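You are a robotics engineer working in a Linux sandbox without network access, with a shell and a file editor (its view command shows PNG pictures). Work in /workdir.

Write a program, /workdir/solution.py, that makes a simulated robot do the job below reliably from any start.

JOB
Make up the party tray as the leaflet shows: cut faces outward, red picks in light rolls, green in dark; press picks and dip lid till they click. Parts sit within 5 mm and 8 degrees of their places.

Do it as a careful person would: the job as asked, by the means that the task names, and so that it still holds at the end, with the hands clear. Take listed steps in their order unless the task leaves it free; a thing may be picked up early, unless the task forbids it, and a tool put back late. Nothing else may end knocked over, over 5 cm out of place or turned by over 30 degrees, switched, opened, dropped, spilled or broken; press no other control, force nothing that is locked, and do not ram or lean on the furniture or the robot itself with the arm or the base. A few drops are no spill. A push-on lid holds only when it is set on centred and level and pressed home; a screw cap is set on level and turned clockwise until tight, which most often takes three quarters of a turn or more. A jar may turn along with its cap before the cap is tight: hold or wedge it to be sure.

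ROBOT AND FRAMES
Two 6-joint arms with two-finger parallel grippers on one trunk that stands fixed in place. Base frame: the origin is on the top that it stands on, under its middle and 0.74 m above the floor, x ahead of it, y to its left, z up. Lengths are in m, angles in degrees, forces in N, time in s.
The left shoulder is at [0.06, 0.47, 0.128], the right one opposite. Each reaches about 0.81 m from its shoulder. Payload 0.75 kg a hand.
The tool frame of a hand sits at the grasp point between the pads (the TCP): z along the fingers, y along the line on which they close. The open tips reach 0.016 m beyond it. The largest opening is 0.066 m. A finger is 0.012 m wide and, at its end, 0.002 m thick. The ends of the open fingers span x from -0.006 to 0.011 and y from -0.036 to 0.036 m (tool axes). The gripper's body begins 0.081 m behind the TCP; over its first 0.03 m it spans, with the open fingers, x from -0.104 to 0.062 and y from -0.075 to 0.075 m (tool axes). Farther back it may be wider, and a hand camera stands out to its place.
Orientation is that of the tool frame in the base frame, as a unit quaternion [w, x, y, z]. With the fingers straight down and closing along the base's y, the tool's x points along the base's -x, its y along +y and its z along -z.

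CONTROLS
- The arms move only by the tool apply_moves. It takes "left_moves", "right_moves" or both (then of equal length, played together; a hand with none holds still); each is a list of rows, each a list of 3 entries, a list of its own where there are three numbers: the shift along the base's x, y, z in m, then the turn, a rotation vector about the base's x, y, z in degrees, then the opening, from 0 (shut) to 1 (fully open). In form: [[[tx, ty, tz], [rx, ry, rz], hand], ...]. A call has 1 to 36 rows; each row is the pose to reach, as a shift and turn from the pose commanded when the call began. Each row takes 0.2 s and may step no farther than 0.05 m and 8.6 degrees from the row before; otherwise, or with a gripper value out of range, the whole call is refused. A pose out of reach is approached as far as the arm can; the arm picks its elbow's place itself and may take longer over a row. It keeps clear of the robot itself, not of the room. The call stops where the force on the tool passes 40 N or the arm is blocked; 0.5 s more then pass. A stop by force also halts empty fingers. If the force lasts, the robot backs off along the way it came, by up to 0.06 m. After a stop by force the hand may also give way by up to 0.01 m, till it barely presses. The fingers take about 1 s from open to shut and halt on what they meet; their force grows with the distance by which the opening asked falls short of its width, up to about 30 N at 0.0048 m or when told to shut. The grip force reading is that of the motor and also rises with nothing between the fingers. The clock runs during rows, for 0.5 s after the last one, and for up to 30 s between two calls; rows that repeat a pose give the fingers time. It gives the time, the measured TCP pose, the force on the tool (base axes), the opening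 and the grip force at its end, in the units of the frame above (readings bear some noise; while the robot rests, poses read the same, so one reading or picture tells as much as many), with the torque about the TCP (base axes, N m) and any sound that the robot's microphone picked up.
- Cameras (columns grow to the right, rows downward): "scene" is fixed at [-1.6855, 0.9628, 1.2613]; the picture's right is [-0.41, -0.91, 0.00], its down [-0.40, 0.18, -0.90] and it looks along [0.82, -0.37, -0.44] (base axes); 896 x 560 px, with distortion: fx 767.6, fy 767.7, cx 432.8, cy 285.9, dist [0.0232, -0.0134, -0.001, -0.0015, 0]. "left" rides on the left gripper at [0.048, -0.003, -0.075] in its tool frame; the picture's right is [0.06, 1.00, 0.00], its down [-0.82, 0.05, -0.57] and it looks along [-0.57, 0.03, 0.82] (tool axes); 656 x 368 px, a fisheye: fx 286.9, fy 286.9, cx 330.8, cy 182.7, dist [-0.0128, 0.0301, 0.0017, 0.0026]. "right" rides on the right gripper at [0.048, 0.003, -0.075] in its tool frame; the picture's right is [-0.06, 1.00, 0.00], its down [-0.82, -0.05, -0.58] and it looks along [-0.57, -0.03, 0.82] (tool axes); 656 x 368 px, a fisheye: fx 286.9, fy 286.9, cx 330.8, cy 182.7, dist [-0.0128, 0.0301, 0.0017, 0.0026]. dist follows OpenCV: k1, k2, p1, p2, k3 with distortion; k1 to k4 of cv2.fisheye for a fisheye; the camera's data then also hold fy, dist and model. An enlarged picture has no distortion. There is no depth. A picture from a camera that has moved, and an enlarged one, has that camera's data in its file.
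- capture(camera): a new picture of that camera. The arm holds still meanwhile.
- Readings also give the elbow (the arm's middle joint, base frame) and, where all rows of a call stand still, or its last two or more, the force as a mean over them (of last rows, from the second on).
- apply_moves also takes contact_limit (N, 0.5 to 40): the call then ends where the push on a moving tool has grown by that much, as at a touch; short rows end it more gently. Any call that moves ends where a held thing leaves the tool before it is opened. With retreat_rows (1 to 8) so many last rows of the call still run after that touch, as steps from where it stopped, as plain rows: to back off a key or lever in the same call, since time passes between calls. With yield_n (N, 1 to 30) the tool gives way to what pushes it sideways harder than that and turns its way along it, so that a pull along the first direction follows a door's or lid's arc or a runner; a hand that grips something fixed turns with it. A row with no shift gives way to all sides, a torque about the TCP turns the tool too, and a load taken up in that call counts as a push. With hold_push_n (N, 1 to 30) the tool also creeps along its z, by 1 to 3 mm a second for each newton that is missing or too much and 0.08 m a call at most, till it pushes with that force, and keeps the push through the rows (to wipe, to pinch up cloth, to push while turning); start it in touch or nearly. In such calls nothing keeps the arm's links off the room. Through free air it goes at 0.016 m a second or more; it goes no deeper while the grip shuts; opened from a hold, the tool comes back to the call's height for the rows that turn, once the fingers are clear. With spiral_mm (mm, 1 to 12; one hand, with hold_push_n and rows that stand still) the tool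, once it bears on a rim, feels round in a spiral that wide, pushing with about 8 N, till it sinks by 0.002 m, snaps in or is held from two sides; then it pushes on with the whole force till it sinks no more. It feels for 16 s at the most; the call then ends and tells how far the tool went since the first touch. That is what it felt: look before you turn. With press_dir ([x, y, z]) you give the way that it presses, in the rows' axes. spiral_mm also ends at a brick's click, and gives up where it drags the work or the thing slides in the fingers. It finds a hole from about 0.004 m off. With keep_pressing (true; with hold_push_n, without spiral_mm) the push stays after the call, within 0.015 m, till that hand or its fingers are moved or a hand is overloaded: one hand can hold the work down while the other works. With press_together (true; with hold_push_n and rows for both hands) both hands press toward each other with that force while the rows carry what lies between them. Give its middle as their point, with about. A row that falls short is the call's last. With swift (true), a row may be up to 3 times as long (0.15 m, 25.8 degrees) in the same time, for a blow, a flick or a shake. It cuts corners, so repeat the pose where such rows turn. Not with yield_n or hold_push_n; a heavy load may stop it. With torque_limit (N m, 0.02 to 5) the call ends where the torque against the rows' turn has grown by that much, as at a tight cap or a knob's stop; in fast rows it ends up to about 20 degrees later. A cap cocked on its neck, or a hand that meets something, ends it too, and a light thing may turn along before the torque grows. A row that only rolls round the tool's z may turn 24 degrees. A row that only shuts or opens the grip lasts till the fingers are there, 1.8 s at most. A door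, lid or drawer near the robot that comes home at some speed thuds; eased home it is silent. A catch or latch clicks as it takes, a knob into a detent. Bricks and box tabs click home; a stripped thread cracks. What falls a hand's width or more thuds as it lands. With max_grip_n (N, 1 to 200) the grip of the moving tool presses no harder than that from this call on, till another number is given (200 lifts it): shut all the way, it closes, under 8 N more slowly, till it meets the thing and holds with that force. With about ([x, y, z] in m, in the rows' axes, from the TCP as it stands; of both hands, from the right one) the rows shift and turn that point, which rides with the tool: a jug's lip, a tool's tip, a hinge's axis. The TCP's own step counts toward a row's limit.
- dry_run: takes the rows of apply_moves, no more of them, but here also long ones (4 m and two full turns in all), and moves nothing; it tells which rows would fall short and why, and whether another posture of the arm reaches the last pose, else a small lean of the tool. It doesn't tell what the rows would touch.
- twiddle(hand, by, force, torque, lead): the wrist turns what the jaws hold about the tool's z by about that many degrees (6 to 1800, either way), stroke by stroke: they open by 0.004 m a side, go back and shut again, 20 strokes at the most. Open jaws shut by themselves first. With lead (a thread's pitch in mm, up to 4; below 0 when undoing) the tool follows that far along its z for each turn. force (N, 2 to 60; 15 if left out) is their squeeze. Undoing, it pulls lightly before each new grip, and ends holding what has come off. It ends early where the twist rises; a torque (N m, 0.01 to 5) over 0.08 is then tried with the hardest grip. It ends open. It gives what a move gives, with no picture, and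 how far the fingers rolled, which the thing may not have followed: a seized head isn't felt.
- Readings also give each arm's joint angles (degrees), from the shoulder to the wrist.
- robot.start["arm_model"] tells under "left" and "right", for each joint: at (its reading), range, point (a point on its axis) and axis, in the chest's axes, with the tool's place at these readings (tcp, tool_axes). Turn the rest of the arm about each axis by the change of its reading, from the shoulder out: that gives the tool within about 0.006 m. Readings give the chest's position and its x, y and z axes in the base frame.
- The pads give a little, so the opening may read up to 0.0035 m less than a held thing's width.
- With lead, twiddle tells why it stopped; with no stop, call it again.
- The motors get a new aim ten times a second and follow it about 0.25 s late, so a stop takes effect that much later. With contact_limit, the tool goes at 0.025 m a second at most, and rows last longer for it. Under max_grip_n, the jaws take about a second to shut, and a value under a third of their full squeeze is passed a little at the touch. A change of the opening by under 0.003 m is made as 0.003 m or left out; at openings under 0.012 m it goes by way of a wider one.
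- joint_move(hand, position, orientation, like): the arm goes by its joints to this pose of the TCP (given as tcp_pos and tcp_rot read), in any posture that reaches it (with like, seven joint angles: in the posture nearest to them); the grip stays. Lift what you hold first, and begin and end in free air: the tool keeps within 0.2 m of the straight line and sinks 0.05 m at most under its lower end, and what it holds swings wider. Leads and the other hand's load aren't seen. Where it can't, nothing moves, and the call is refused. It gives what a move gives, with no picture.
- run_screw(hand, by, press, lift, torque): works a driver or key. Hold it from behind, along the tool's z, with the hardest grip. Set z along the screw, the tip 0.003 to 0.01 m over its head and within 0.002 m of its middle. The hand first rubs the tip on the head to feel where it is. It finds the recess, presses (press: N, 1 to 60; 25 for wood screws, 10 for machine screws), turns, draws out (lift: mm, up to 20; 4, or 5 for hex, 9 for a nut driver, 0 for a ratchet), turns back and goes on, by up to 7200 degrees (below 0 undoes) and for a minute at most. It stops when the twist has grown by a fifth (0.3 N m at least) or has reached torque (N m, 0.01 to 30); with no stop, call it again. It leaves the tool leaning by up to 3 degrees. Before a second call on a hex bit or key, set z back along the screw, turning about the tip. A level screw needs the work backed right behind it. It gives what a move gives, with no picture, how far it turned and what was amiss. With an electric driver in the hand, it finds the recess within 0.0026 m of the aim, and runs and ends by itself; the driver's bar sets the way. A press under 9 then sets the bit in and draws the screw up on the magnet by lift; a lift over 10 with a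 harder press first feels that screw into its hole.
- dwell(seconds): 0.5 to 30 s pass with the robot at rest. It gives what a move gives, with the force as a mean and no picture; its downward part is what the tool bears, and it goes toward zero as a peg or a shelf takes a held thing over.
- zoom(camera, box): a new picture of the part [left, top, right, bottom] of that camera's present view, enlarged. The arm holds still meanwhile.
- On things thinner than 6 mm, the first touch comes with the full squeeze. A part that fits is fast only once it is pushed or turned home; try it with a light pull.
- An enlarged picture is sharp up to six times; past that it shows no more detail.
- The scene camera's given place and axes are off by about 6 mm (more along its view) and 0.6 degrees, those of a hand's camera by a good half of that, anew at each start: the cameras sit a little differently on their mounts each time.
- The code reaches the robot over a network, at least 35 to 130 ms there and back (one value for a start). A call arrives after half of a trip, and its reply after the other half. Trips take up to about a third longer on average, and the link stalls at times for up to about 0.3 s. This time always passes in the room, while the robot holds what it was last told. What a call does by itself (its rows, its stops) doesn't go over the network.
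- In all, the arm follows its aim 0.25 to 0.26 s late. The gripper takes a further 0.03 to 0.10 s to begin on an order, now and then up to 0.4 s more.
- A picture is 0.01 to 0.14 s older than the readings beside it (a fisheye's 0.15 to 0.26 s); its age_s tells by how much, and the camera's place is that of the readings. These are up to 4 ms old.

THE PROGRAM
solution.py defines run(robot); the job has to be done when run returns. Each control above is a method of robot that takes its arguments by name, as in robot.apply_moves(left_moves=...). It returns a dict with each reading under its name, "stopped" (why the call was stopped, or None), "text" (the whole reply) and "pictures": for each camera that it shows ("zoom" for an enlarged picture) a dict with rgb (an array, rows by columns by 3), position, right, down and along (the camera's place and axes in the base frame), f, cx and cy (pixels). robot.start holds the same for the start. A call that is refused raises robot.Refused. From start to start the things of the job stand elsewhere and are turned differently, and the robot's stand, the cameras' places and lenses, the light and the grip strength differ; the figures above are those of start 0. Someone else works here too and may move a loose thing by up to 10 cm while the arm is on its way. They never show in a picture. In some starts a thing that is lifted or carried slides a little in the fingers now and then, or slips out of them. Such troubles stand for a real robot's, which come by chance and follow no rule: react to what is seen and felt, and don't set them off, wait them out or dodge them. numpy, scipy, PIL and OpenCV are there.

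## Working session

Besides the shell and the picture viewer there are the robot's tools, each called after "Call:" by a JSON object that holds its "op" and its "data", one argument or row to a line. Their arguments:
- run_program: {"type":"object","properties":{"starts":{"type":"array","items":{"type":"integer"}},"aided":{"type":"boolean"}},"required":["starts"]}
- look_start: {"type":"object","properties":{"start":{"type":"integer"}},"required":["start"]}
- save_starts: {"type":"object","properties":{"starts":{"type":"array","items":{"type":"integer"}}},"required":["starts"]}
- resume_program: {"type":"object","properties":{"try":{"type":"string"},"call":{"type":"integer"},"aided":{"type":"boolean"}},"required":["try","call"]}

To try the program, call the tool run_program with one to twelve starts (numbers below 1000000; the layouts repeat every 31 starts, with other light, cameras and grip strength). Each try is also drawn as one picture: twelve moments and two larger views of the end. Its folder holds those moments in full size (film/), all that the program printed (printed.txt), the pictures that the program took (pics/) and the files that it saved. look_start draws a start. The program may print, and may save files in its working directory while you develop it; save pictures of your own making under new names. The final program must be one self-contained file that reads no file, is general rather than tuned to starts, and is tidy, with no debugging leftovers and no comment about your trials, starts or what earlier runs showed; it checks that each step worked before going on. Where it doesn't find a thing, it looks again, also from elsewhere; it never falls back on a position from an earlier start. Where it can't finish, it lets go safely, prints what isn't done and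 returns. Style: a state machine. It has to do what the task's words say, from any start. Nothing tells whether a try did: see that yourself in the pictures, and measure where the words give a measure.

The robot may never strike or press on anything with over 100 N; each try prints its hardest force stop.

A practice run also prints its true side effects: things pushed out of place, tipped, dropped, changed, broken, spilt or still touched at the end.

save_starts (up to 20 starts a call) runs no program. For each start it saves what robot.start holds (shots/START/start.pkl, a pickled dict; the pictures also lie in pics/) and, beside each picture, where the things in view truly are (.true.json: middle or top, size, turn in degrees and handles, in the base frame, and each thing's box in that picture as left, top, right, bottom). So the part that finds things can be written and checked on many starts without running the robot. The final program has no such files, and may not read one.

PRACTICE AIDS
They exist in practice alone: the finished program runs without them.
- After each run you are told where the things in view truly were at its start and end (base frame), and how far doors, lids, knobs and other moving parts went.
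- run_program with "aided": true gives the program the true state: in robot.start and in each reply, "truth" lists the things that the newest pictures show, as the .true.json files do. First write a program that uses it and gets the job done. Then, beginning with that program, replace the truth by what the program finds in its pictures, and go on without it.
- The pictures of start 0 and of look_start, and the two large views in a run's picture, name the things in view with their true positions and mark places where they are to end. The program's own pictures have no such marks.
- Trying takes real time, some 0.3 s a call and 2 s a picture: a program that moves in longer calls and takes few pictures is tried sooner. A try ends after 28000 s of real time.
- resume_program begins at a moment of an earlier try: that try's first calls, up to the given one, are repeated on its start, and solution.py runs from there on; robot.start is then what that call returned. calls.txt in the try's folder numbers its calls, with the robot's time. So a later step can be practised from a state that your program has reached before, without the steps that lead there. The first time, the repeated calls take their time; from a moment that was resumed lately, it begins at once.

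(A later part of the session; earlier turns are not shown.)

```bash
cd /workdir && cat src/45_parts.py src/50_arm.py
```

```text
# ------------------------------------------------------------------- parts

# A way to hold a part: the turn of the fingers about its z in degrees, and in mm the height on the
# part that meets the pads, how far down the fingers that is, the opening before and while it is held.
Grip = namedtuple("Grip", "turn height depth opening width cost")


class Part(Thing):
    """A loose thing; its pose has the origin in the middle of its underside, with z up.

    RESTS are the ways in which it can lie, upright first, each with the number of turns on the
    table that look different. SPINS are the turns about its own z that leave it the same.
    SINK is how deep it goes into its place, PROUD how much of that may be left to a press, and
    RISE how far it is lifted straight up.
    """

    RESTS = ((np.eye(3), 1),)
    SPINS, STANDS = turns(36), True
    SINK, PROUD, RISE = 0.007, 0.0, 0.025

    def __init__(self, name):
        super().__init__(name)
        self.corners = np.vstack(self.PIECES)
        self.planes = ConvexHull(self.body).equations

    @property
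    def body(self):
        """Corners of the part, without anything that sticks into other things."""
        return self.corners

    def contains(self, points):
        """Whether any of the points lies well inside the part."""
        return (apply(inv(self.pose), points) @ self.planes[:, :3].T + self.planes[:, 3]).max(1).min() < -4 * MM

    def resting(self, rotation, spot):
        """The pose in which the part, turned so, lies on a level floor with its hub over the spot."""
        return frame(rotation, spot - rotation @ self.HUB * [1, 1, 0] - UP * (self.corners @ rotation[2]).min())

    def lifted(self, relief):
        """The pose, raised a little if it seems to reach into what the part lies on."""
        body = apply(self.pose, self.body)
        return shifted(self.pose, UP * np.clip(np.max(relief.under(body) - body[:, 2]), 0, 4 * MM))

    def period(self, rest):
        """The share of a full turn on the table after which the part, lying so, looks the same."""
        return 0.5 if len(self.SPINS) == 2 and abs(rest[2, 2]) > 0.99 else 1

    @staticmethod
    def release(grip):
        """The opening with which the fingers let go."""
        return min((grip.width + 14) * MM, Arm.OPEN)

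    def holds(self, grip):
        """Tool poses in the part's frame for a grip, one for each lean about the line of closing."""
        rotations = downward(grip.turn * DEG, turns(72))
        return frame(rotations, UP * grip.height * MM - rotations @ [Arm.TIP[0], 0, grip.depth * MM])

    def awkward(self, holds):
        """What each of those holds costs, whatever the pose of the part."""
        return np.zeros(len(holds))

    def guesses(self, spot):
        """Poses with the hub at the spot, for each way to lie and each turn."""
        for rest, count in self.RESTS:
            for turn in turns(count) * self.period(rest):
                yield frame(rz(turn) @ rest, spot - rz(turn) @ rest @ self.HUB)

    def rocked(self, pose):
        """The pose itself, and the same tilted a little about the hub to each side."""
        hub = frame(position=self.HUB)
        return [pose] + [pose @ hub @ frame(rz(turn) @ rx(11 * DEG) @ rz(-turn)) @ inv(hub) for turn in turns(4)]

    def spread(self, pose, shift, height, tilt, turn):
        """A spread for a fit; a round part is never turned about its own axis."""
        return [shift, shift, height, tilt, tilt, turn if len(self.SPINS) == 2 else 1e-4]

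    def contour(self, pose, picture, count):
        return picture.contour([apply(pose, piece) for piece in self.PIECES], count)

    @staticmethod
    def faces(pose, picture, point, normal):
        """How squarely a face is turned to the camera: 1 head on, 0 edge on."""
        return unit(picture.eye - apply(pose, point)) @ pose[:3, :3] @ normal

    def identify(self, pose, masks):
        """The name of the part of this shape that has the colour seen at that pose."""
        return self.name

    @staticmethod
    def mean_over(points, masks, image):
        """The mean of an image of each picture over the points that the masks show."""
        shown = [(picture.read(image(picture), points), picture.read(mask, points)) for picture, mask in masks.items()]
        return sum((values * seen).sum() for values, seen in shown) / max(sum(int(seen.sum()) for _, seen in shown), 1)


class Roll(Part):
    """A sandwich portion: crust along x, cut faces along y, a hole in its top."""

    HEIGHT, HUB = 0.056, UP * 0.028
    SPINS, FORCES, SQUASH = turns(2), (4, 6), 0.0065
    GRIPS = Grip(0, 38, 8, 66, 44.5, 0), Grip(0, 38, 8, 58, 44.5, 0.8), Grip(90, 29, 8, 66, 50, 1.5)
    RESTS = ((np.eye(3), 6), (ry(np.pi / 2), 12), (rx(np.pi / 2), 12), (rx(np.pi), 6))
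    CRUMB = ((25.6, 36), (25, 39.3), (23.1, 43.8), (19.9, 47.5), (15, 50.4), (7.8, 52), (0, 52.4))
    PIECES = (extruded(((20, 0), (24, 2.2), (26.8, 8), (28.1, 17), (28.1, 33.5), (27.1, 40), (25, 45.3), (21.5, 49.9),
                        (16.2, 53.4), (8.5, 55.5), (0, 56)), 24.5),)

    def spots(self, overhead):
        maps = overhead.patches(lambda picture: ramp(picture.tint(0, 2), 0.22, 0.42), [0.04], 0.022)
        return [spot - UP * 0.006 for spot in overhead.peaks(maps, 0.5, 0.025, 10)]

    def identify(self, pose, masks):
        crown = apply(pose, block((-13, -9, 9, 13), (-16, -8, 8, 16), (54.5,)))
        views = {picture: mask for picture, mask in masks.items() if self.faces(pose, picture, UP * self.HEIGHT, UP) > 0.15}
        if not views:
            crown, views = apply(pose, block((-13, -9, 9, 13), (-16, -8, 8, 16), (0,))), masks
        warm, yellow = (self.mean_over(crown, views, lambda picture: picture.tint(more, 2)) for more in (0, 1))
        return None if warm < 0.3 else "light roll" if yellow > 0.57 * warm else "dark roll"

    def hole(self, pose, picture, reach, mask):
        """Edges of the hole, sought round the patch of the crust that stands out most."""
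        offsets, scale = np.arange(-11, 11.1, 0.5) * MM, picture.scale(apply(pose, UP * self.HEIGHT))
        crust = lattice(offsets, offsets, [0.0555]).reshape(len(offsets), -1, 3)
        patch = np.log(picture.read(picture.colour, apply(pose, crust)) + 8)
        odd = cv2.blur(norm(patch - np.median(patch, (0, 1))), (13, 13)) * (norm(crust[..., :2]) < 3 * reach / scale)
        sought = reach > picture.f / 170 and picture.read(mask, apply(pose, crust)).all()
        shift = crust.reshape(-1, 3)[odd.argmax()] * [1, 1, 0] * sought
        ring = self.line(pose @ frame(position=shift), picture, *circle(0.0046, 0.0559, 20))
        rows = picture.edges(picture.grey, *ring, min(reach, 2.5 * MM * scale), 1, 0.015, mask)
        rows[:, :3] -= pose[:3, :3] @ shift
        return rows

    def match(self, pose, picture, reach, mask):
        if self.base is picture.arm:
            squeezed = np.abs(picture.tool[:3, 1] @ pose[:3, :3]) > 0.7
            pose = pose @ frame(np.diag(1 - squeezed * self.SQUASH / np.ptp(self.corners, axis=0)))
        near = min(reach, 4 * MM * picture.scale(pose[:3, 3]))
        image, sign = (picture.warm, -1) if reach > near else (picture.vivid if reach > picture.f / 170 else picture.colour, 0)
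        rows = [picture.edges(image, *self.contour(pose, picture, 70), reach, sign, 0.05, mask)]
        if self.faces(pose, picture, UP * self.HEIGHT, UP) > 0.4:
            rows.append(self.hole(pose, picture, reach, mask))
        for side in (-1, 1):
            if self.faces(pose, picture, [0, side * 0.025, 0.045], [0, side, 0]) > 0.2:
                arc = extruded(self.CRUMB, 24.4)[1::2] * [1, side, 1]
                arc = np.vstack([arc[::2], arc[-3::-2]])
                outward = np.cross(unit(np.diff(arc, axis=0)), [0, 1, 0])
                seen = self.line(pose, picture, (arc[1:] + arc[:-1]) / 2, outward, np.array([0, 1, 0]))
                rows.append(picture.edges(picture.grey, *seen, near, -1, 0.02, mask))
            if self.faces(pose, picture, [side * 0.028, 0, 0.034], [side, 0, 0.1]) > 0.1:
                lettuce = block([side * 28.2], np.linspace(-22, 22, 10), [33.8])
                seen = self.line(pose, picture, lettuce, UP, np.array([1, 0, 0]))
                rows.append(picture.edges(picture.green, *seen, reach, -1, 0.04, mask))
        return np.vstack(rows)


class Cup(Part):
    HEIGHT, HUB = 0.040, UP * 0.022
    GRIPS, FORCES = (Grip(0, 35, 8, 66, 50.2, 0),), (8,)
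    RESTS = ((np.eye(3), 1), (ry(81 * DEG), 10), (rx(np.pi), 1))
    PIECES = (turned((20.1, 0), (25.1, 32)), turned((25.9, 32.3), (25.9, 39.5), (25.4, 40)))

    def spots(self, overhead):
        dip = overhead.patches(lambda picture: ramp(picture.tint(1, 2), 0.8, 1.1), [0.04], 0.016)
        return ([spot - UP * 0.012 for spot in overhead.peaks(dip, 0.2, 0.02, 3)]
                + list(overhead.peaks(overhead.rings([0.027], 0.018, 0.032), 0.04, 0.02, 11)))

    def match(self, pose, picture, reach, mask):
        rows = [picture.edges(picture.colour, *self.contour(pose, picture, 50), reach, 0, 0.03, mask)]
        if self.faces(pose, picture, UP * self.HEIGHT, UP) > 0.2:
            rows.append(picture.edges(picture.blue, *self.line(pose, picture, *circle(0.0235, self.HEIGHT, 50)), reach, 1, 0.05, mask))
        return np.vstack(rows)


class Lid(Part):
    HEIGHT, HUB, PROUD = 0.010, UP * 0.005, 0.002
    GRIPS, FORCES = (Grip(0, 2, 16.5, 66, 56.8, 0), Grip(0, 4, 16.5, 66, 56.8, 0.5)), (10,)
    PIECES = (turned((29, 0), (28.8, 9), (28, 10)),)

    def spots(self, overhead):
        return list(overhead.peaks(overhead.rings([0.006, 0.014, 0.024, 0.036, 0.048, 0.064], 0.025, 0.032), 0.04, 0.025, 12))

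    def identify(self, pose, masks):
        top = apply(pose, circle(0.018, self.HEIGHT, 12)[0])
        tone = self.mean_over(top, masks, lambda picture: picture.grey / np.median(picture.grey[picture.clear > 0]))
        return self.name if tone > 0.7 and self.mean_over(top, masks, lambda picture: picture.tint(0, 2)) < 0.3 else None

    def match(self, pose, picture, reach, mask):
        points, pixels, normals = self.contour(pose, picture, 60)
        skirt = apply(inv(pose), points)[:, 2] < 0.005
        near = min(reach, 2 * MM * picture.scale(pose[:3, 3]))
        top = self.line(pose, picture, *circle(0.0285, 0.0095, 70))
        return np.vstack([picture.edges(picture.colour, *top, reach, 0, 0.012, mask),
                          picture.edges(picture.colour, points[skirt], pixels[skirt], normals[skirt], near, 0, 0.03, mask)])


class Pick(Part):
    HEIGHT, HUB, STANDS = 0.072, UP * 0.0628, False
    SINK, PROUD, RISE = 0.0295, 0.022, 0.04
    GRIPS, FORCES = (Grip(0, 63, 11, 34, 11.7, 0), Grip(0, 63, 14.5, 26, 11.7, 1.5)), (25,)
    RESTS = ((np.eye(3), 1), (ry(85 * DEG), 20))
    PIECES = (turned((3.2, 53), (6.3, 56.7), (6.3, 69), (3.7, 72)), turned((0.5, 0), (1.4, 5), (1.4, 53)))

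    @property
    def body(self):
        return self.PIECES[0]

    def awkward(self, holds):
        """The bead hides the point from a camera that looks down the shaft."""
        return 3 * ramp(-norm(apply(holds, Arm.EYE)[:, :2]), -0.035, -0.015)

    @staticmethod
    def redness(picture):
        """1 on a red bead, -1 on a green one."""
        return ramp(picture.tint(0, 1), 0.6, 0.9) - ramp(picture.tint(1, 0), 0.3, 0.55)

    def spots(self, overhead):
        maps = overhead.patches(lambda picture: np.abs(self.redness(picture)), np.arange(0.007, 0.125, 0.011), 0.005)
        return list(overhead.peaks(maps, 0.3, 0.005, 12))

    def identify(self, pose, masks):
        redness = self.mean_over(apply(pose, block((-2, 2), (-2, 2), (60, 66))), masks, self.redness)
        return None if abs(redness) < 0.4 else "red pick" if redness > 0 else "green pick"

    def rocked(self, pose):
        return [pose] if self.stuck_in(pose) else super().rocked(pose)

    def stuck_in(self, pose):
        return tilt_of(pose) < 20 * DEG and not isinstance(self.base, Arm)

    def spread(self, pose, shift, height, tilt, turn):
        return super().spread(pose, shift, height, min(tilt, 0.01) if self.stuck_in(pose) else tilt, turn)

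    def match(self, pose, picture, reach, mask):
        points, pixels, normals = self.contour(pose, picture, 50)
        shown = apply(inv(pose), points)[:, 2] > (0.033 if self.stuck_in(pose) else -1)
        return picture.edges(picture.colour, points[shown], pixels[shown], normals[shown], reach, 0, 0.04, mask)


# --------------------------------------------------------------------- arm

class Arm:
    """One arm: poses are true poses, corrected by what the calibration has found."""

    OPEN, TIP, EYE = 0.066, np.array([0.0038, 0.0, 0.0165]), np.array([0.048, 0.0, -0.075])
    NEAR, WIDE = [150, 0, 510, 200], [110, 0, 550, 120]
    TOUCH = 8

    def __init__(self, robot, side):
        self.robot, self.side = robot, side
        self.sign = 1 if side == "left" else -1
        self.links = Linkage(robot.start, side)
        self.offset = np.zeros(6)
        self.slack = np.zeros(6)
        self.opening = 1.0
        self.clicked = False
        self.balance = np.ones(3, np.float32)
        self.read(robot.start)
        self.mount = inv(self.pose) @ camera_pose(robot.start["pictures"][side])

    @staticmethod
    def shape(width):
        """Points on the fingers, rail, motor mount, camera and wrist, in the tool frame."""
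        z = np.r_[16.5, 13, np.arange(8, -82, -8)]
        back, front, thick = (np.interp(z, [-81, -28, -15, 16.5], sizes) for sizes in (
            [-25, -16.5, -12.5, -2], [25, 19, 16, 9.5], [42, 18, 12.5, 2.5]))
        finger = np.vstack([np.c_[back + (front - back) * x, thick * y, z] for x, y in lattice([0, 0.33, 0.67, 1], [0, 1])])
        body = (block(np.linspace(-35, 35, 7), np.linspace(-75, 75, 13), [-81]), block((-35, 0, 35), (-75, -40, 40, 75), [-125]),
                block(np.linspace(-104, -45, 6), np.linspace(-30, 30, 6), [-81]), block([-104], (-30, 0, 30), [-125]),
                block((30, 42, 54, 66), np.linspace(-25, 25, 6), [-66]), block([66], np.linspace(-25, 25, 6), (-83, -100)),
                circle(0.04, -0.16, 8)[0], circle(0.04, -0.2, 8)[0])
        return np.vstack([finger_points(finger, width, -1), finger_points(finger, width, 1), *body])

    def read(self, reply):
        """Merge the joint and pose readings into fine joint angles, and listen for a click."""
        q = self.links.angles(reply[self.side + "_joint angles"])
        w, x, y, z = reply[self.side + "_tcp_rot"]
        pose = frame(Rotation.from_quat([x, y, z, w]).as_matrix(), reply[self.side + "_tcp_pos"])
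        weight = np.repeat([1e4, 1400], 3)
        rows = np.vstack([self.links.jacobian(q) * weight[:, None], 1800 * np.eye(6)])
        error = np.r_[between(self.links.forward(q), pose) * weight, np.zeros(6)]
        self.q = q + np.linalg.lstsq(rows, error, rcond=None)[0]
        self.width = reply[self.side + "_gripper_width"]
        self.force = np.array(reply[self.side + "_force"])
        self.clicked |= bool(re.search(r"heard:.*(snap|click)", reply.get("text", "")))

    def pose_at(self, q):
        return self.links.forward(q + self.offset)

    @property
    def pose(self):
        return self.pose_at(self.q)

    @property
    def aim(self):
        """Where the motors are taken to be aimed now."""
        return self.q + self.links.sag_and_stick(self.q)[0] + self.slack

    def solve(self, pose):
        """Joint readings that put the tool at a pose, or at each of many."""
        return self.links.inverse(pose) - self.offset

    def spare(self, pose):
        """How far the joints stay from their limits at a pose; below 0 it is out of reach."""
        q = self.solve(pose)
        return np.minimum(q - Linkage.LOW, Linkage.HIGH - q).min(-1)

    def station(self, x, y, z, yaw, lean):
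        """A pose that is given for the left arm and mirrored for the right."""
        return frame(downward(self.sign * yaw * DEG, lean * DEG), [x, self.sign * y, z])

    def send(self, aims, start, **options):
        """Play a list of motor aims, given the aim that holds now."""
        origin = self.links.forward(start)
        steps = [between(origin, self.links.forward(aim)) for aim in aims]
        rows = [[step[:3].tolist(), (step[3:] / DEG).tolist(), self.opening] for step in steps]
        try:
            reply = self.robot.apply_moves(**{self.side + "_moves": rows}, **options)
        except self.robot.Refused as refusal:
            raise Trouble(f"the {self.side} arm refused a move: {refusal}") from refusal
        self.read(reply)
        if reply["stopped"]:
            raise Stopped(f"the {self.side} arm stopped: {reply['stopped']}")

    def follow(self, path):
        """Run through joint positions, one a row, leading each motor by its sag and friction.

        The aim of a joint that stays goes to the middle of its dead band, where it does not slip.
        """
        before, slack = self.q, self.slack
        aims, last = [], before
        for q in path:
            sag, stick = self.links.sag_and_stick(q)
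            slack = np.where(np.abs(q - last) > 0.002 * DEG, np.clip(slack + 40 * (q - last), -stick, stick), slack / 2)
            aims.append(q + sag + slack)
            last = q
        self.send(aims + aims[-1:], self.aim)
        moved = self.q - before
        planned = np.abs(last - before) > 0.01 * DEG
        self.slack = np.where(~planned & (np.abs(moved) > 0.1 * DEG), np.sign(moved) * stick, slack)

    def rows_between(self, a, b, speed):
        """How many rows it takes to swing from one joint position to another at that speed."""
        poses = self.links.forward(np.linspace(a, b, 9))
        steps = np.array([between(before, after) for before, after in zip(poses, poses[1:])])
        return 8 * max(norm(steps[:, :3]).max() / (0.2 * speed), norm(steps[:, 3:]).max() / (6 * DEG))

    def swing(self, goal, speed=0.16):
        """Go to joint positions along a straight line in joint space, easing in and out."""
        for left in range(int(np.ceil(self.rows_between(self.q, goal, speed) / 24 - 0.002)), 0, -1):
            start, end = self.q, self.q + (goal - self.q) / left
            count = int(np.ceil(self.rows_between(start, end, speed))) + 4
            pace = np.minimum(1, np.minimum(np.arange(1, count + 1), np.arange(count, 0, -1)) / 3)
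            self.follow([start + (end - start) * t for t in np.cumsum(pace) / pace.sum()])

    def line(self, goal, speed=0.05):
        """Move the tool in a straight line."""
        start = self.pose
        step = between(start, goal)
        count = int(np.clip(np.ceil(max(norm(step[:3]) / (0.2 * speed), norm(step[3:]) / (4 * DEG))), 2, 33))
        poses = np.array([nudged(start, step * t) for t in np.r_[np.arange(1, count) / count, 1 - 0.3 / count, 1]])
        if self.spare(poses).min() < -5 * DEG:
            raise Trouble(f"the {self.side} arm cannot reach along its line")
        self.follow(self.solve(poses))

    def trim(self, goal, point, within, height, tries=5):
        """Bring a point of the tool onto its goal, moving the sticky big joints only if need be."""
        for attempt in range(tries + 1):
            pose = self.pose
            error = np.r_[apply(goal, point) - apply(pose, point), between(pose, goal)[3:]]
            there = norm(error[:2]) < within and abs(error[2]) < height and norm(error[3:]) < 1.2 * DEG
            if there or attempt == tries or self.force[2] > self.TOUCH:
                return error
            weight = 1 / np.array([within / 2, within / 2, height, 0.7 * DEG, 0.7 * DEG, 0.7 * DEG])
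            jacobian = self.links.jacobian(self.q, point) * weight[:, None]
            free = np.ones(6, bool)
            for _ in range(2):
                step = np.zeros(6)
                rows = np.vstack([jacobian[:, free], np.diag(np.array([0.6, 1.0, 1.0, 0.3, 0.3, 0.3])[free]) / DEG])
                step[free] = np.linalg.lstsq(rows, np.r_[error * weight, np.zeros(free.sum())], rcond=None)[0]
                free = np.abs(step) > np.array([0.06, 0.08, 0.12, 0.04, 0.04, 0.2]) * DEG
            self.follow([self.q + step * t for t in (0.3, 0.6, 0.85, 1)])

    def land(self, goal):
        """Come down lightly onto a pose at which something is met; gives the height that is left."""
        self.line(shifted(goal, -UP * MM), 0.025)
        gap = self.pose[2, 3] - goal[2, 3]
        if gap > MM and self.force[2] < self.TOUCH and not self.clicked:
            self.line(shifted(self.pose, -UP * min(gap + MM, 3 * MM)), 0.025)
        return self.pose[2, 3] - goal[2, 3]

    def press(self, point):
        """Push that point of the tool down, harder step by step until it clicks, and ease off again."""
        rest = aim = self.aim
        per_newton = -self.links.jacobian(self.q, point)[2] / Linkage.STIFFNESS
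        height = self.pose[2, 3]
        with suppress(Stopped):
            for force in range(5, 40, 4):
                if self.clicked or norm(self.force) > 36 or height - self.pose[2, 3] > 0.024:
                    break
                self.send(np.linspace(aim, rest + per_newton * force, 4)[[1, 2, 3, 3, 3]], aim)
                aim = rest + per_newton * force
            self.send(np.linspace(aim, rest, 5)[1:], aim)

    def open(self, width):
        if abs(width / self.OPEN - self.opening) > 0.01:
            self.opening = min(width / self.OPEN, 1.0)
            self.send([self.q] * 3, self.q)

    def close(self, force):
        """Shut the fingers; they halt on what they meet and hold it with that force."""
        self.opening = 0.0
        self.send([self.q] * 4, self.q, max_grip_n=force)

    def photograph(self, box=NEAR):
        """An enlarged picture of part of the hand camera's view, once the picture has caught up."""
        time.sleep(0.25)
        data = self.robot.zoom(camera=self.side, box=box)["pictures"]["zoom"]
        return Picture(self, data["rgb"], data["f"], (data["cx"], data["cy"]))
```

```bash
cd /workdir && cat src/55_calibration.py src/60_table.py src/70_planner.py
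```

```text
# ------------------------------------------------------------- calibration

def seat_camera(arm, pictures):
    """Find where the camera sits from the outline of the open fingers; True if they were seen."""
    picture = Picture(arm, np.max([picture.rgb for picture in pictures], 0), pictures[0].f, pictures[0].centre)
    everywhere = np.ones(picture.rgb.shape[:2], np.uint8)
    outline = ((-15.4, 3.85, -25), (-1.5, 0, 16.5), (9.2, 0, 16.5), (9.2, -0.45, 16.5), (16.1, 12.25, -15))

    def match(pose, picture, reach):
        rows = []
        for side in (-1, 1):
            corners = apply(pose, finger_points(outline, picture.width, side))
            for k, outward in ((0, [-0.3, -side, 0]), (1, [0, -side, 0.5]), (3, [1, 0, 1])):
                along = corners[k + 1] - corners[k]
                points = corners[k] + along * np.linspace(0.12, 0.88, 12)[:, None]
                pixels, normals = picture.normals(points, unit(along), pose[:3, :3] @ outward)
                rows.append(picture.edges(picture.grey, points, pixels, normals, reach, 1, 0.1, everywhere))
        return np.vstack(rows)

    fit = Fit(match, picture.tool, [picture], (40, 25, 12, 6, 3, 2), [0.01] * 3 + [1e-5] * 3, 0.5)
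    if fit.share > 0.55:
        arm.mount = inv(fit.pose) @ picture.camera
    return fit.share > 0.55


def colour_balance(pictures):
    """Gains that make the grey table top grey."""
    top = lattice(np.linspace(0.1, 0.5, 30), np.linspace(-0.55, 0.55, 60), [0])
    seen = np.vstack([picture.read(picture.rgb, top) * picture.read(picture.clear, top)[:, None] for picture in pictures])
    seen = np.float32(seen[seen.min(1) > 50])
    return np.median(seen.mean(1, keepdims=True) / seen, 0)


def fit_joints(sightings, mounts):
    """Fit joint offsets and camera mounts so that all sightings show one platter, flat on the table.

    A sighting is a picture and the platter's pose in its camera's frame. Each arm's mount is given
    with how far it may be off. Gives the platter's pose and how far each sighting lies from it.
    """
    def unpack(x):
        for (arm, (mount, _)), part in zip(mounts.items(), x[3:].reshape(-1, 12)):
            arm.offset = part[:6].copy()
            arm.mount = frame(rot(part[9:]), Arm.TIP + part[6:9]) @ shifted(mount, -Arm.TIP)
        return frame(rz(x[2]), [x[0], x[1], 0])

    def misses(x):
        pose = unpack(x)
        return np.array([between(pose, picture.arm.pose_at(picture.q) @ picture.arm.mount @ seen) for picture, seen in sightings])

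    noise = np.array([np.repeat([0.5 * MM, 0.15 * DEG], 3) * max(1, norm(seen[:3, 3]) / 0.3) ** 2 for _, seen in sightings])
    joints = np.array([1.5, 0.6, 0.8, 3, 3, 4]) * DEG
    spread = np.concatenate([[1, 1, 1]] + [np.r_[joints, np.repeat([doubt, 0.008], 3)] for _, doubt in mounts.values()])
    x = np.r_[0.37, np.zeros(len(spread) - 1)]
    for loss in ("linear", "cauchy"):
        x = least_squares(lambda x: np.r_[(misses(x) / noise).ravel(), x / spread] / 2, x, loss=loss, x_scale=np.minimum(spread, 0.05)).x
    return unpack(x), norm(misses(x)[:, :3])


def calibrate(platter, pictures):
    """Calibrate both arms from their pictures of the platter and place the pictures; gives its pose."""
    mounts = {}
    for arm in {picture.arm.side: picture.arm for picture in pictures}.values():
        own = [picture for picture in pictures if picture.arm is arm]
        doubt = 0.0004 if seat_camera(arm, own) else 0.004
        for picture in own:
            picture.register()
        mounts[arm], arm.balance = (arm.mount, doubt), colour_balance(own)
    ahead = frame(position=[0.37, 0, 0])
    views = [picture for picture in pictures if picture.read(picture.clear, apply(ahead, platter.CREST[0])).mean() > 0.5]
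    fits = [platter.find({view: view.clear}, ahead, [0.05] * 3 + [0.1, 0.1, 0.2]) for view in views]
    for _ in range(2):
        sightings = [(view, inv(view.camera) @ fit.pose) for view, fit in zip(views, fits) if fit.share > 0.4]
        if any(sum(view.arm is arm for view, _ in sightings) < 3 for arm in mounts):
            raise Trouble("the platter is not seen well enough to calibrate the arms")
        pose, misses = fit_joints(sightings, mounts)
        for picture in pictures:
            picture.register()
        fits = [platter.fit(pose, {view: view.clear}, (8, 6, 4, 3, 2, 1.5), [0.01] * 3 + [0.04] * 3, 0.4) for view in views]
    if np.median(misses) > 3 * MM:
        raise Trouble("the pictures of the platter do not agree")
    return pose


# --------------------------------------------------------------- the table

class Place:
    """Where a part belongs: on the platter, or on the part that fills another place."""

    def __init__(self, name, under, local):
        self.name, self.under, self.local = name, under, local
        self.part, self.clicked, self.presses = None, False, 0

    @property
    def base(self):
        return self.under.part if isinstance(self.under, Place) else self.under

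    @property
    def pose(self):
        return self.base.pose @ self.local

    @property
    def done(self):
        return self.part is not None and (self.clicked or not self.part.PROUD)

    def is_filled_by(self, part):
        """Whether the part sits here, or would with a press."""
        if part.name != self.name or self.base is None or isinstance(part.base, Arm):
            return False
        seen, leeway = inv(self.pose) @ part.pose, 2 if self.clicked else 1
        off = apply(seen, part.HUB) - part.HUB
        turn = heading(np.abs(seen[:3, 0])) if len(part.SPINS) == 2 else 0
        return (norm(off[:2]) < 4.5 * MM * leeway and off[2] < 3 * MM + part.PROUD
                and max(tilt_of(seen), turn) < 6.5 * DEG * leeway)


class Table:
    """What is known of the things on the table; a thing that has not been found has no pose."""

    ROBOT = (turned((55, 0), (55, 900)), *(piece + [0.05, y, 0] for y in (-0.47, 0.47) for piece in (
        turned((115, 0), (115, 25)), turned((80, 0), (80, 200)))))

    def __init__(self):
        self.platter = Platter("platter")
        self.rack, self.board, self.leaflet = RackBoard("board with the picks"), Board("board"), Leaflet("leaflet")
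        self.parts = [Cup("dip cup"), Lid("dip lid")] + [kind(name) for kind, name in (
            (Roll, "light roll"), (Roll, "dark roll"), (Pick, "red pick"), (Pick, "green pick")) for _ in range(3)]
        self.places = self.leaflet_steps()

    def leaflet_steps(self):
        """All places in the order of the leaflet; the far pocket takes a dark roll."""
        ring = Place("dip cup", self.platter, frame(position=UP * Platter.FLOOR))
        pocket = frame(rz(np.pi / 2), [Platter.POCKET, 0, Platter.FLOOR])
        light, dark = ([Place(name, self.platter, frame(rz(turn + first)) @ pocket) for turn in turns(3)]
                       for name, first in (("light roll", np.pi), ("dark roll", 0)))
        picks = [Place(name, roll, frame(position=UP * (Roll.HEIGHT - Pick.SINK)))
                 for name, rolls in (("red pick", light), ("green pick", dark)) for roll in rolls]
        return [ring, Place("dip lid", ring, frame(position=UP * (Cup.HEIGHT - Lid.SINK))), *light, *dark, *picks]

    @property
    def found(self):
        return [part for part in self.parts if part.local is not None]

    def held_by(self, arm):
        return next((part for part in self.parts if part.base is arm), None)

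    def forget(self, part):
        for other in self.parts:
            if part in (other, other.base):
                other.base = other.local = None

    def assign(self):
        """Note which part fills which place."""
        for place in self.places:
            place.part = next((part for part in self.found if place.is_filled_by(part)), None)
            if place.part:
                place.part.attach(place.base)

    def relief(self, without=None):
        """The heights of all things, but for one part and what is stuck in it."""
        things = [thing for thing in (self.platter, self.rack, self.board, self.leaflet) if thing.local is not None]
        things += [part for part in self.found if without is None or without not in (part, part.base)]
        return Relief([*self.ROBOT, *(solid for thing in things for solid in thing.solids())])

    def mask(self, picture, thing=None):
        """What the picture may show of a thing: all but the fingers and the parts in front of it."""
        hidden = np.zeros_like(picture.clear)
        for part in self.found:
            pose = picture.tool @ part.local if part.base is picture.arm else part.pose
            behind = isinstance(thing, Part) and part.base is not thing and (
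                norm(apply(pose, part.HUB) - picture.eye) > norm(thing.centre - picture.eye))
            if part is not thing and not behind and picture.depth(apply(pose, part.HUB)) > 0.04:
                for piece in part.PIECES:
                    hidden |= picture.outline(apply(pose, piece))
        return picture.clear & (cv2.dilate(hidden, np.ones((7, 7))) == 0)

    def masks(self, pictures, thing=None):
        return {picture: self.mask(picture, thing) for picture in pictures}

    # From afar

    @staticmethod
    def best_views(pictures, spot, count=4):
        """The pictures that show most of what lies round a spot."""
        ring = spot + circle(0.025, 0, 8)[0]
        worth = {picture: picture.read(picture.clear, ring).mean() ** 2 / norm(spot - picture.eye) for picture in pictures}
        return [picture for picture in sorted(worth, key=worth.get)[::-1][:count] if worth[picture] > 0.8]

    def find_fixtures(self, pictures):
        masks, step = self.masks(pictures), 0.008
        places = lattice(np.arange(0.26, 0.45, step), np.arange(0.18, 0.46, step), np.arange(-15, 16, 3) * DEG)
        self.rack.locate(masks, np.vstack([places, places * [1, -1, 1]]))
        self.board.locate(masks, places * [1, -np.sign(self.rack.centre[1]), 1])
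        self.leaflet.locate(masks, lattice(np.arange(0.5, 0.64, step), np.arange(-0.16, 0.16, step), np.arange(-9, 10, 3) * DEG))

    def find_platter(self, pictures):
        masks = self.masks(self.best_views(pictures, self.platter.centre, 5))
        fit = self.platter.find(masks, self.platter.level, [0.02, 0.02, 0.002, 0.002, 0.002, 0.2])
        if fit.share < 0.4:
            raise Trouble("the platter is not seen")
        self.platter.pose = fit.pose

    def polish(self, part, pictures, guesses):
        """The best fit of a part from guesses near it; it gets the part's name if it is good."""
        part.pose = guesses[0]
        masks = self.masks(self.best_views(pictures, part.centre), part)
        fits = [part.fit(guess, masks, (6, 4, 3, 2.5, 2), part.spread(guess, 0.005, 0.004, 0.1, 0.15), 0.8) for guess in guesses]
        for fit in fits:
            fit.merit = fit.share + 0.12 * (tilt_of(fit.pose) < 30 * DEG)
        fit = max(fits, key=lambda fit: fit.merit)
        fit.name = part.identify(fit.pose, masks) if fit.share > 0.55 and fit.count > 70 else None
        return fit

    def explain(self, part, spot, pictures):
        """The pose in which a missing part best explains what is seen at a spot."""
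        guesses = list(part.guesses(spot))
        part.pose = guesses[0]
        masks = self.masks(self.best_views(pictures, spot, 3), part)
        fits = [part.fit(guess, masks, (20, 14, 9, 6, 4), part.spread(guess, 0.012, 0.007, 0.3, 0.4), 1.0) for guess in guesses]
        fits.sort(key=lambda fit: -fit.share)
        upright = [fit for fit in fits[3:] if tilt_of(fit.pose) < 30 * DEG]
        best = self.polish(part, pictures, [fit.pose for fit in fits[:3] + upright[:2]])
        if best.name:
            best = self.polish(part, pictures, part.rocked(best.pose))
        part.pose = None
        return best

    def is_possible(self, part, pose):
        """Whether a part at that pose rests on something and is not inside another part."""
        corners, points = apply(pose, part.corners), apply(pose, np.vstack([part.body, part.HUB]))
        gap = np.min(corners[:, 2] - self.relief(part).under(corners, 0.016))
        return gap < 0.009 and not any(other.contains(points) for other in self.found if other is not part)

    def search(self, kind, pictures):
        """Look everywhere for the missing parts of that kind, and again as long as some turn up."""
        missing = [part for part in self.parts if isinstance(part, kind) and part.local is None]
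        if not missing:
            return
        spots = missing[0].spots(Overhead(self.masks(pictures), self.relief()))
        if kind is Lid:
            spots += [apply(cup.pose, UP * (Cup.HEIGHT - 0.002)) for cup in self.found if isinstance(cup, Cup)]
        fits = [self.explain(missing[0], spot, pictures) for spot in spots]
        for fit in sorted(fits, key=lambda fit: -fit.merit):
            part = next((part for part in missing if part.name == fit.name and part.local is None), None)
            if part and self.is_possible(part, fit.pose):
                part.pose = fit.pose
        if any(part.local is not None for part in missing):
            self.search(kind, pictures)

    def confirm(self, parts, pictures):
        """Fit those parts anew, and forget each that is not where it was."""
        for part in sorted(parts, key=lambda part: not isinstance(part, Lid)):
            covered = any(isinstance(other, Lid) and other.base is part for other in self.parts)
            if part.local is not None and not isinstance(part.base, Arm) and not covered:
                fit = self.polish(part, pictures, part.rocked(part.pose))
                if fit.name == part.name:
                    part.pose = fit.pose
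                else:
                    self.forget(part)

    # From close by

    def sight(self, part, pictures, shift, height, tilt, turn):
        """Fit a part that is in plain view, allowing for those errors."""
        masks, range_ = self.masks(pictures, part), norm(part.centre - pictures[-1].eye)
        reaches = [reach for reach in (24, 16, 10, 6, 4, 2.5, 2) if reach < max(800 * shift / range_, 5)]
        guesses = part.rocked(part.pose) if tilt > 0.05 else [part.pose]
        if isinstance(part.base, Arm):
            guesses += [shifted(part.pose, -UP * slide) for slide in np.arange(0.003, 4 * height, 0.004)]
        fits = [part.fit(guess, masks, reaches, part.spread(guess, shift, height, tilt, turn), 0.9) for guess in guesses]
        fit = max(fits, key=lambda fit: fit.share + 0.05 * (fit is fits[0]))
        if fit.share < 0.5:
            raise Trouble(f"the {part.name} is not seen where it should be")
        part.pose = fit.pose

    def sight_resting(self, part, pictures, shift, height, tilt, turn):
        """The same for a loose part, which cannot reach into what it lies on."""
        self.sight(part, pictures, shift, height, tilt, turn)
        part.pose = part.lifted(self.relief(part))
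        self.sight(part, pictures, 0.002, 0.0002, 0.02, 0.02)

    def sight_platter(self, picture):
        """Fit the platter from several guesses, as one wall is easily taken for its neighbour."""
        masks, spread = self.masks([picture]), [0.002] * 3 + [0.004, 0.004, 0.02]
        fit = self.platter.fit(self.platter.level, masks, (5, 3, 2), spread, 0.7)
        for size in (1.5 * MM, 3 * MM):
            guesses = shifted(self.platter.level, lattice(*[(-size, 0, size)] * 3)[::2]) if fit.share < 0.93 else ()
            fit = max([fit] + [self.platter.fit(guess, masks, (3, 2, 1.5), spread, 0.7) for guess in guesses], key=lambda fit: fit.share)
        if fit.share < 0.5:
            raise Trouble("the platter is not seen where it was")
        self.platter.pose = fit.pose


# ---------------------------------------------------------------- planning

# One carry: the tool's pose in the part's frame, and the place or else the pose that the part goes to.
Move = namedtuple("Move", "cost arm part grip hold place rest")


class Planner:
    """Chooses grips, goals and routes that keep the joints in range and the hand clear of things."""

    BACK, FLIGHT = 0.05, 0.085
    TIGHT = np.array([np.inf, 6, 3, 1.5, 0.7, 0.2, 0, 0])
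    CRAMPED = np.array([1000, 100, 40, 20, 8, 3, 1, 0])

    def __init__(self, table, arms):
        self.table, self.arms = table, arms

    def rate(self, arm, relief, tools, opening, rise):
        """What it costs to work at each tool pose, coming along the fingers or from that far above."""
        cost = np.full(tools.shape[:-2], np.inf)
        able = tools[..., 2, 2] < -0.55
        tools = tools[able]
        poses = np.stack([tools, backed(tools, self.BACK / 2), backed(tools, self.BACK), shifted(tools, UP * rise)], 1)
        spare, shape = arm.spare(poses).min(1), arm.shape(opening)
        room = np.zeros(len(tools), int)
        room[spare > 0] = relief.room(apply(poses[spare > 0, :3], shape), ramp(-shape[:, 2], -0.013, 0.03)).min(1)
        lean = np.pi - tilt_of(tools)
        cost[able] = self.TIGHT[room] + 3 * ramp(-spare, -12 * DEG, 0) ** 2 + (lean / (40 * DEG)) ** 2
        return cost

    def ways(self, arm, relief, part, pose, letting_go):
        """The cost of holding a part at a pose for each grip, spin and lean, and the holds themselves."""
        spins = frame(rz(part.SPINS + (heading(pose[2]) if len(part.SPINS) > 2 else 0)))
        holds = np.array([spins[:, None] @ part.holds(grip) for grip in part.GRIPS])
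        costs = [self.rate(arm, relief, pose @ hold, part.release(grip) if letting_go else grip.opening * MM, part.RISE)
                 + (grip.cost + part.awkward(hold[0])) / 2 for grip, hold in zip(part.GRIPS, holds)]
        return np.array(costs), holds

    def carries(self, part, pose, goals, relief):
        """The cheapest carry by each arm from a pose to each goal, which is a place or a pose."""
        moves = []
        for arm in self.arms:
            take, holds = self.ways(arm, relief, part, pose, False)
            for goal in goals if np.isfinite(take).any() else ():
                place, rest = (goal, None) if isinstance(goal, Place) else (None, goal)
                total = take + self.ways(arm, relief, part, goal.pose if place else rest, True)[0].min(1, keepdims=True)
                best = np.unravel_index(total.argmin(), total.shape)
                if np.isfinite(total[best]):
                    moves.append(Move(total[best], arm, part, part.GRIPS[best[0]], holds[best], place, rest))
        return sorted(moves, key=lambda move: move.cost)

    def rests(self, part, relief, rests):
        """Poses on level, free spots where a part can be put down to be gripped anew."""
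        spots = lattice(np.arange(0.13, 0.42, 0.02), np.arange(-0.44, 0.45, 0.02), [0])
        spots[:, 2] = relief.under(spots)
        around = relief.under(spots[:, None] + circle(0.03, 0, 16)[0], 0.024) - spots[:, None, 2]
        near = relief.under(spots[:, None] + circle(0.04, 0, 16)[0]) - spots[:, None, 2]
        spots = list(spots[(spots[:, 2] < 0.011) & (around.max(1) < MM) & (near.min(1) > -MM)])
        chosen = []
        for spot in sorted(spots, key=lambda spot: norm(spot - [0.15, 0, 0])):
            if len(chosen) < 5 and all(norm(spot - other) > 0.08 for other in chosen):
                chosen.append(spot)
        return [part.resting(rz(turn) @ rest, spot) for spot in chosen for rest, count in rests
                for turn in turns(count) * part.period(rest)]

    def regrips(self, part, places, relief):
        """First halves of the ways to bring a part to one of the places with a stop in between."""
        pose = part.lifted(relief)
        if tilt_of(pose) > 120 * DEG:
            return self.carries(part, pose, self.rests(part, relief, part.RESTS[1:2]), relief)[:1]
        firsts = {}
        for move in self.carries(part, pose, self.rests(part, relief, part.RESTS[:1]), relief) if part.STANDS else ():
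            firsts.setdefault(move.rest.tobytes(), move)
        return [first._replace(cost=first.cost + second.cost + 2.5) for first in list(firsts.values())[:16]
                for second in self.carries(part, first.rest, places, relief)[:1]]

    def best_move(self, places):
        """The cheapest way to go on with those places, which all take the same kind of part."""
        seated = [place.part for place in self.table.places if place not in places]
        reliefs = {part: self.table.relief(part) for part in self.table.found if part.name == places[0].name and part not in seated}
        moves = [move for part, relief in reliefs.items() for move in self.carries(part, part.lifted(relief), places, relief)]
        if min((move.cost for move in moves), default=np.inf) > 3.2:
            moves += [move for part, relief in reliefs.items() for move in self.regrips(part, places, relief)]
        if not moves:
            raise Trouble(f"no {places[0].name} is found that can be gripped and put in its place")
        return min(moves, key=lambda move: move.cost)

    def goal(self, move, poses):
        """Of those poses and their spins, the one that suits the part as it sits in the hand, or None."""
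        part = move.part
        goals = (np.array(poses)[:, None] @ frame(rz(part.SPINS))).reshape(-1, 4, 4)
        cost = self.rate(move.arm, self.table.relief(part), goals @ inv(part.local), part.release(move.grip), part.RISE)
        return goals[cost.argmin()] if np.isfinite(cost).any() else None

    def press(self, part):
        """The arm and the pose with which shut fingertips best press on top of a part."""
        tools = part.pose @ frame(rz(turns(24)))[:, None] @ part.holds(Grip(0, part.HEIGHT / MM, Arm.TIP[2] / MM, 0, 0, 0))
        relief = self.table.relief(part)
        costs = np.array([self.rate(arm, relief, tools, 0, 0.01) for arm in self.arms]) + 10 * (1 + tools[..., 2, 2])
        if not np.isfinite(costs).any():
            raise Trouble(f"the {part.name} is out of reach of a press")
        best = np.unravel_index(costs.argmin(), costs.shape)
        return self.arms[best[0]], tools[best[1:]]

    @staticmethod
    def raised(arm, pose, heights):
        """For each height that can be reached, the pose lifted by it and drawn in no more than need be."""
        inward = unit((arm.links.shoulder - pose[:3, 3]) * [1, 1, 0])
        for height in heights:
            poses = shifted(pose, UP * height + np.arange(0, 0.13, 0.015)[:, None] * inward)
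            yield from poses[arm.spare(poses) > 0][:1]

    def route(self, arm, goal):
        """Joint positions that lead to a pose, well above everything while the hand travels."""
        load = self.table.held_by(arm)
        relief = self.table.relief(load)
        points = np.vstack([arm.shape(arm.width)] + ([apply(load.local, load.corners)] if load else []))

        def strain(a, b):
            path = apply(arm.pose_at(np.linspace(a, b, 2 + int(arm.rows_between(a, b, 0.06)))), points)
            low = ramp(-path[1:, :, 2].min(1), -self.FLIGHT, 0.02 - self.FLIGHT)
            steps = np.diff(path, axis=0)
            travel = np.maximum(norm(steps[..., :2]) - 0.25 * np.abs(steps[..., 2]), 0).max(1)
            return np.sum(0.5 + self.CRAMPED[relief.room(path[1:])] + 2000 * low * travel)

        start, end = arm.q, arm.solve(goal)
        outs, ins = ([q] + [arm.solve(pose) for pose in self.raised(arm, arm.pose_at(q), (0.03, 0.06, 0.1, 0.15))] for q in (start, end))
        leaving = [0] + [2 + strain(start, q) for q in outs[1:]]
        arriving = [0] + [2 + strain(q, end) for q in ins[1:]]
        cost, out, in_ = min((leaving[a] + strain(outs[a], ins[b]) + arriving[b], a, b) for a, b in product(range(len(outs)), range(len(ins))))
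        if cost > 4 * self.CRAMPED[0]:
            raise Trouble(f"the {arm.side} arm finds no free way")
        return outs[out:out + 1] * (out > 0) + ins[in_:in_ + 1] * (in_ > 0) + [end]
```

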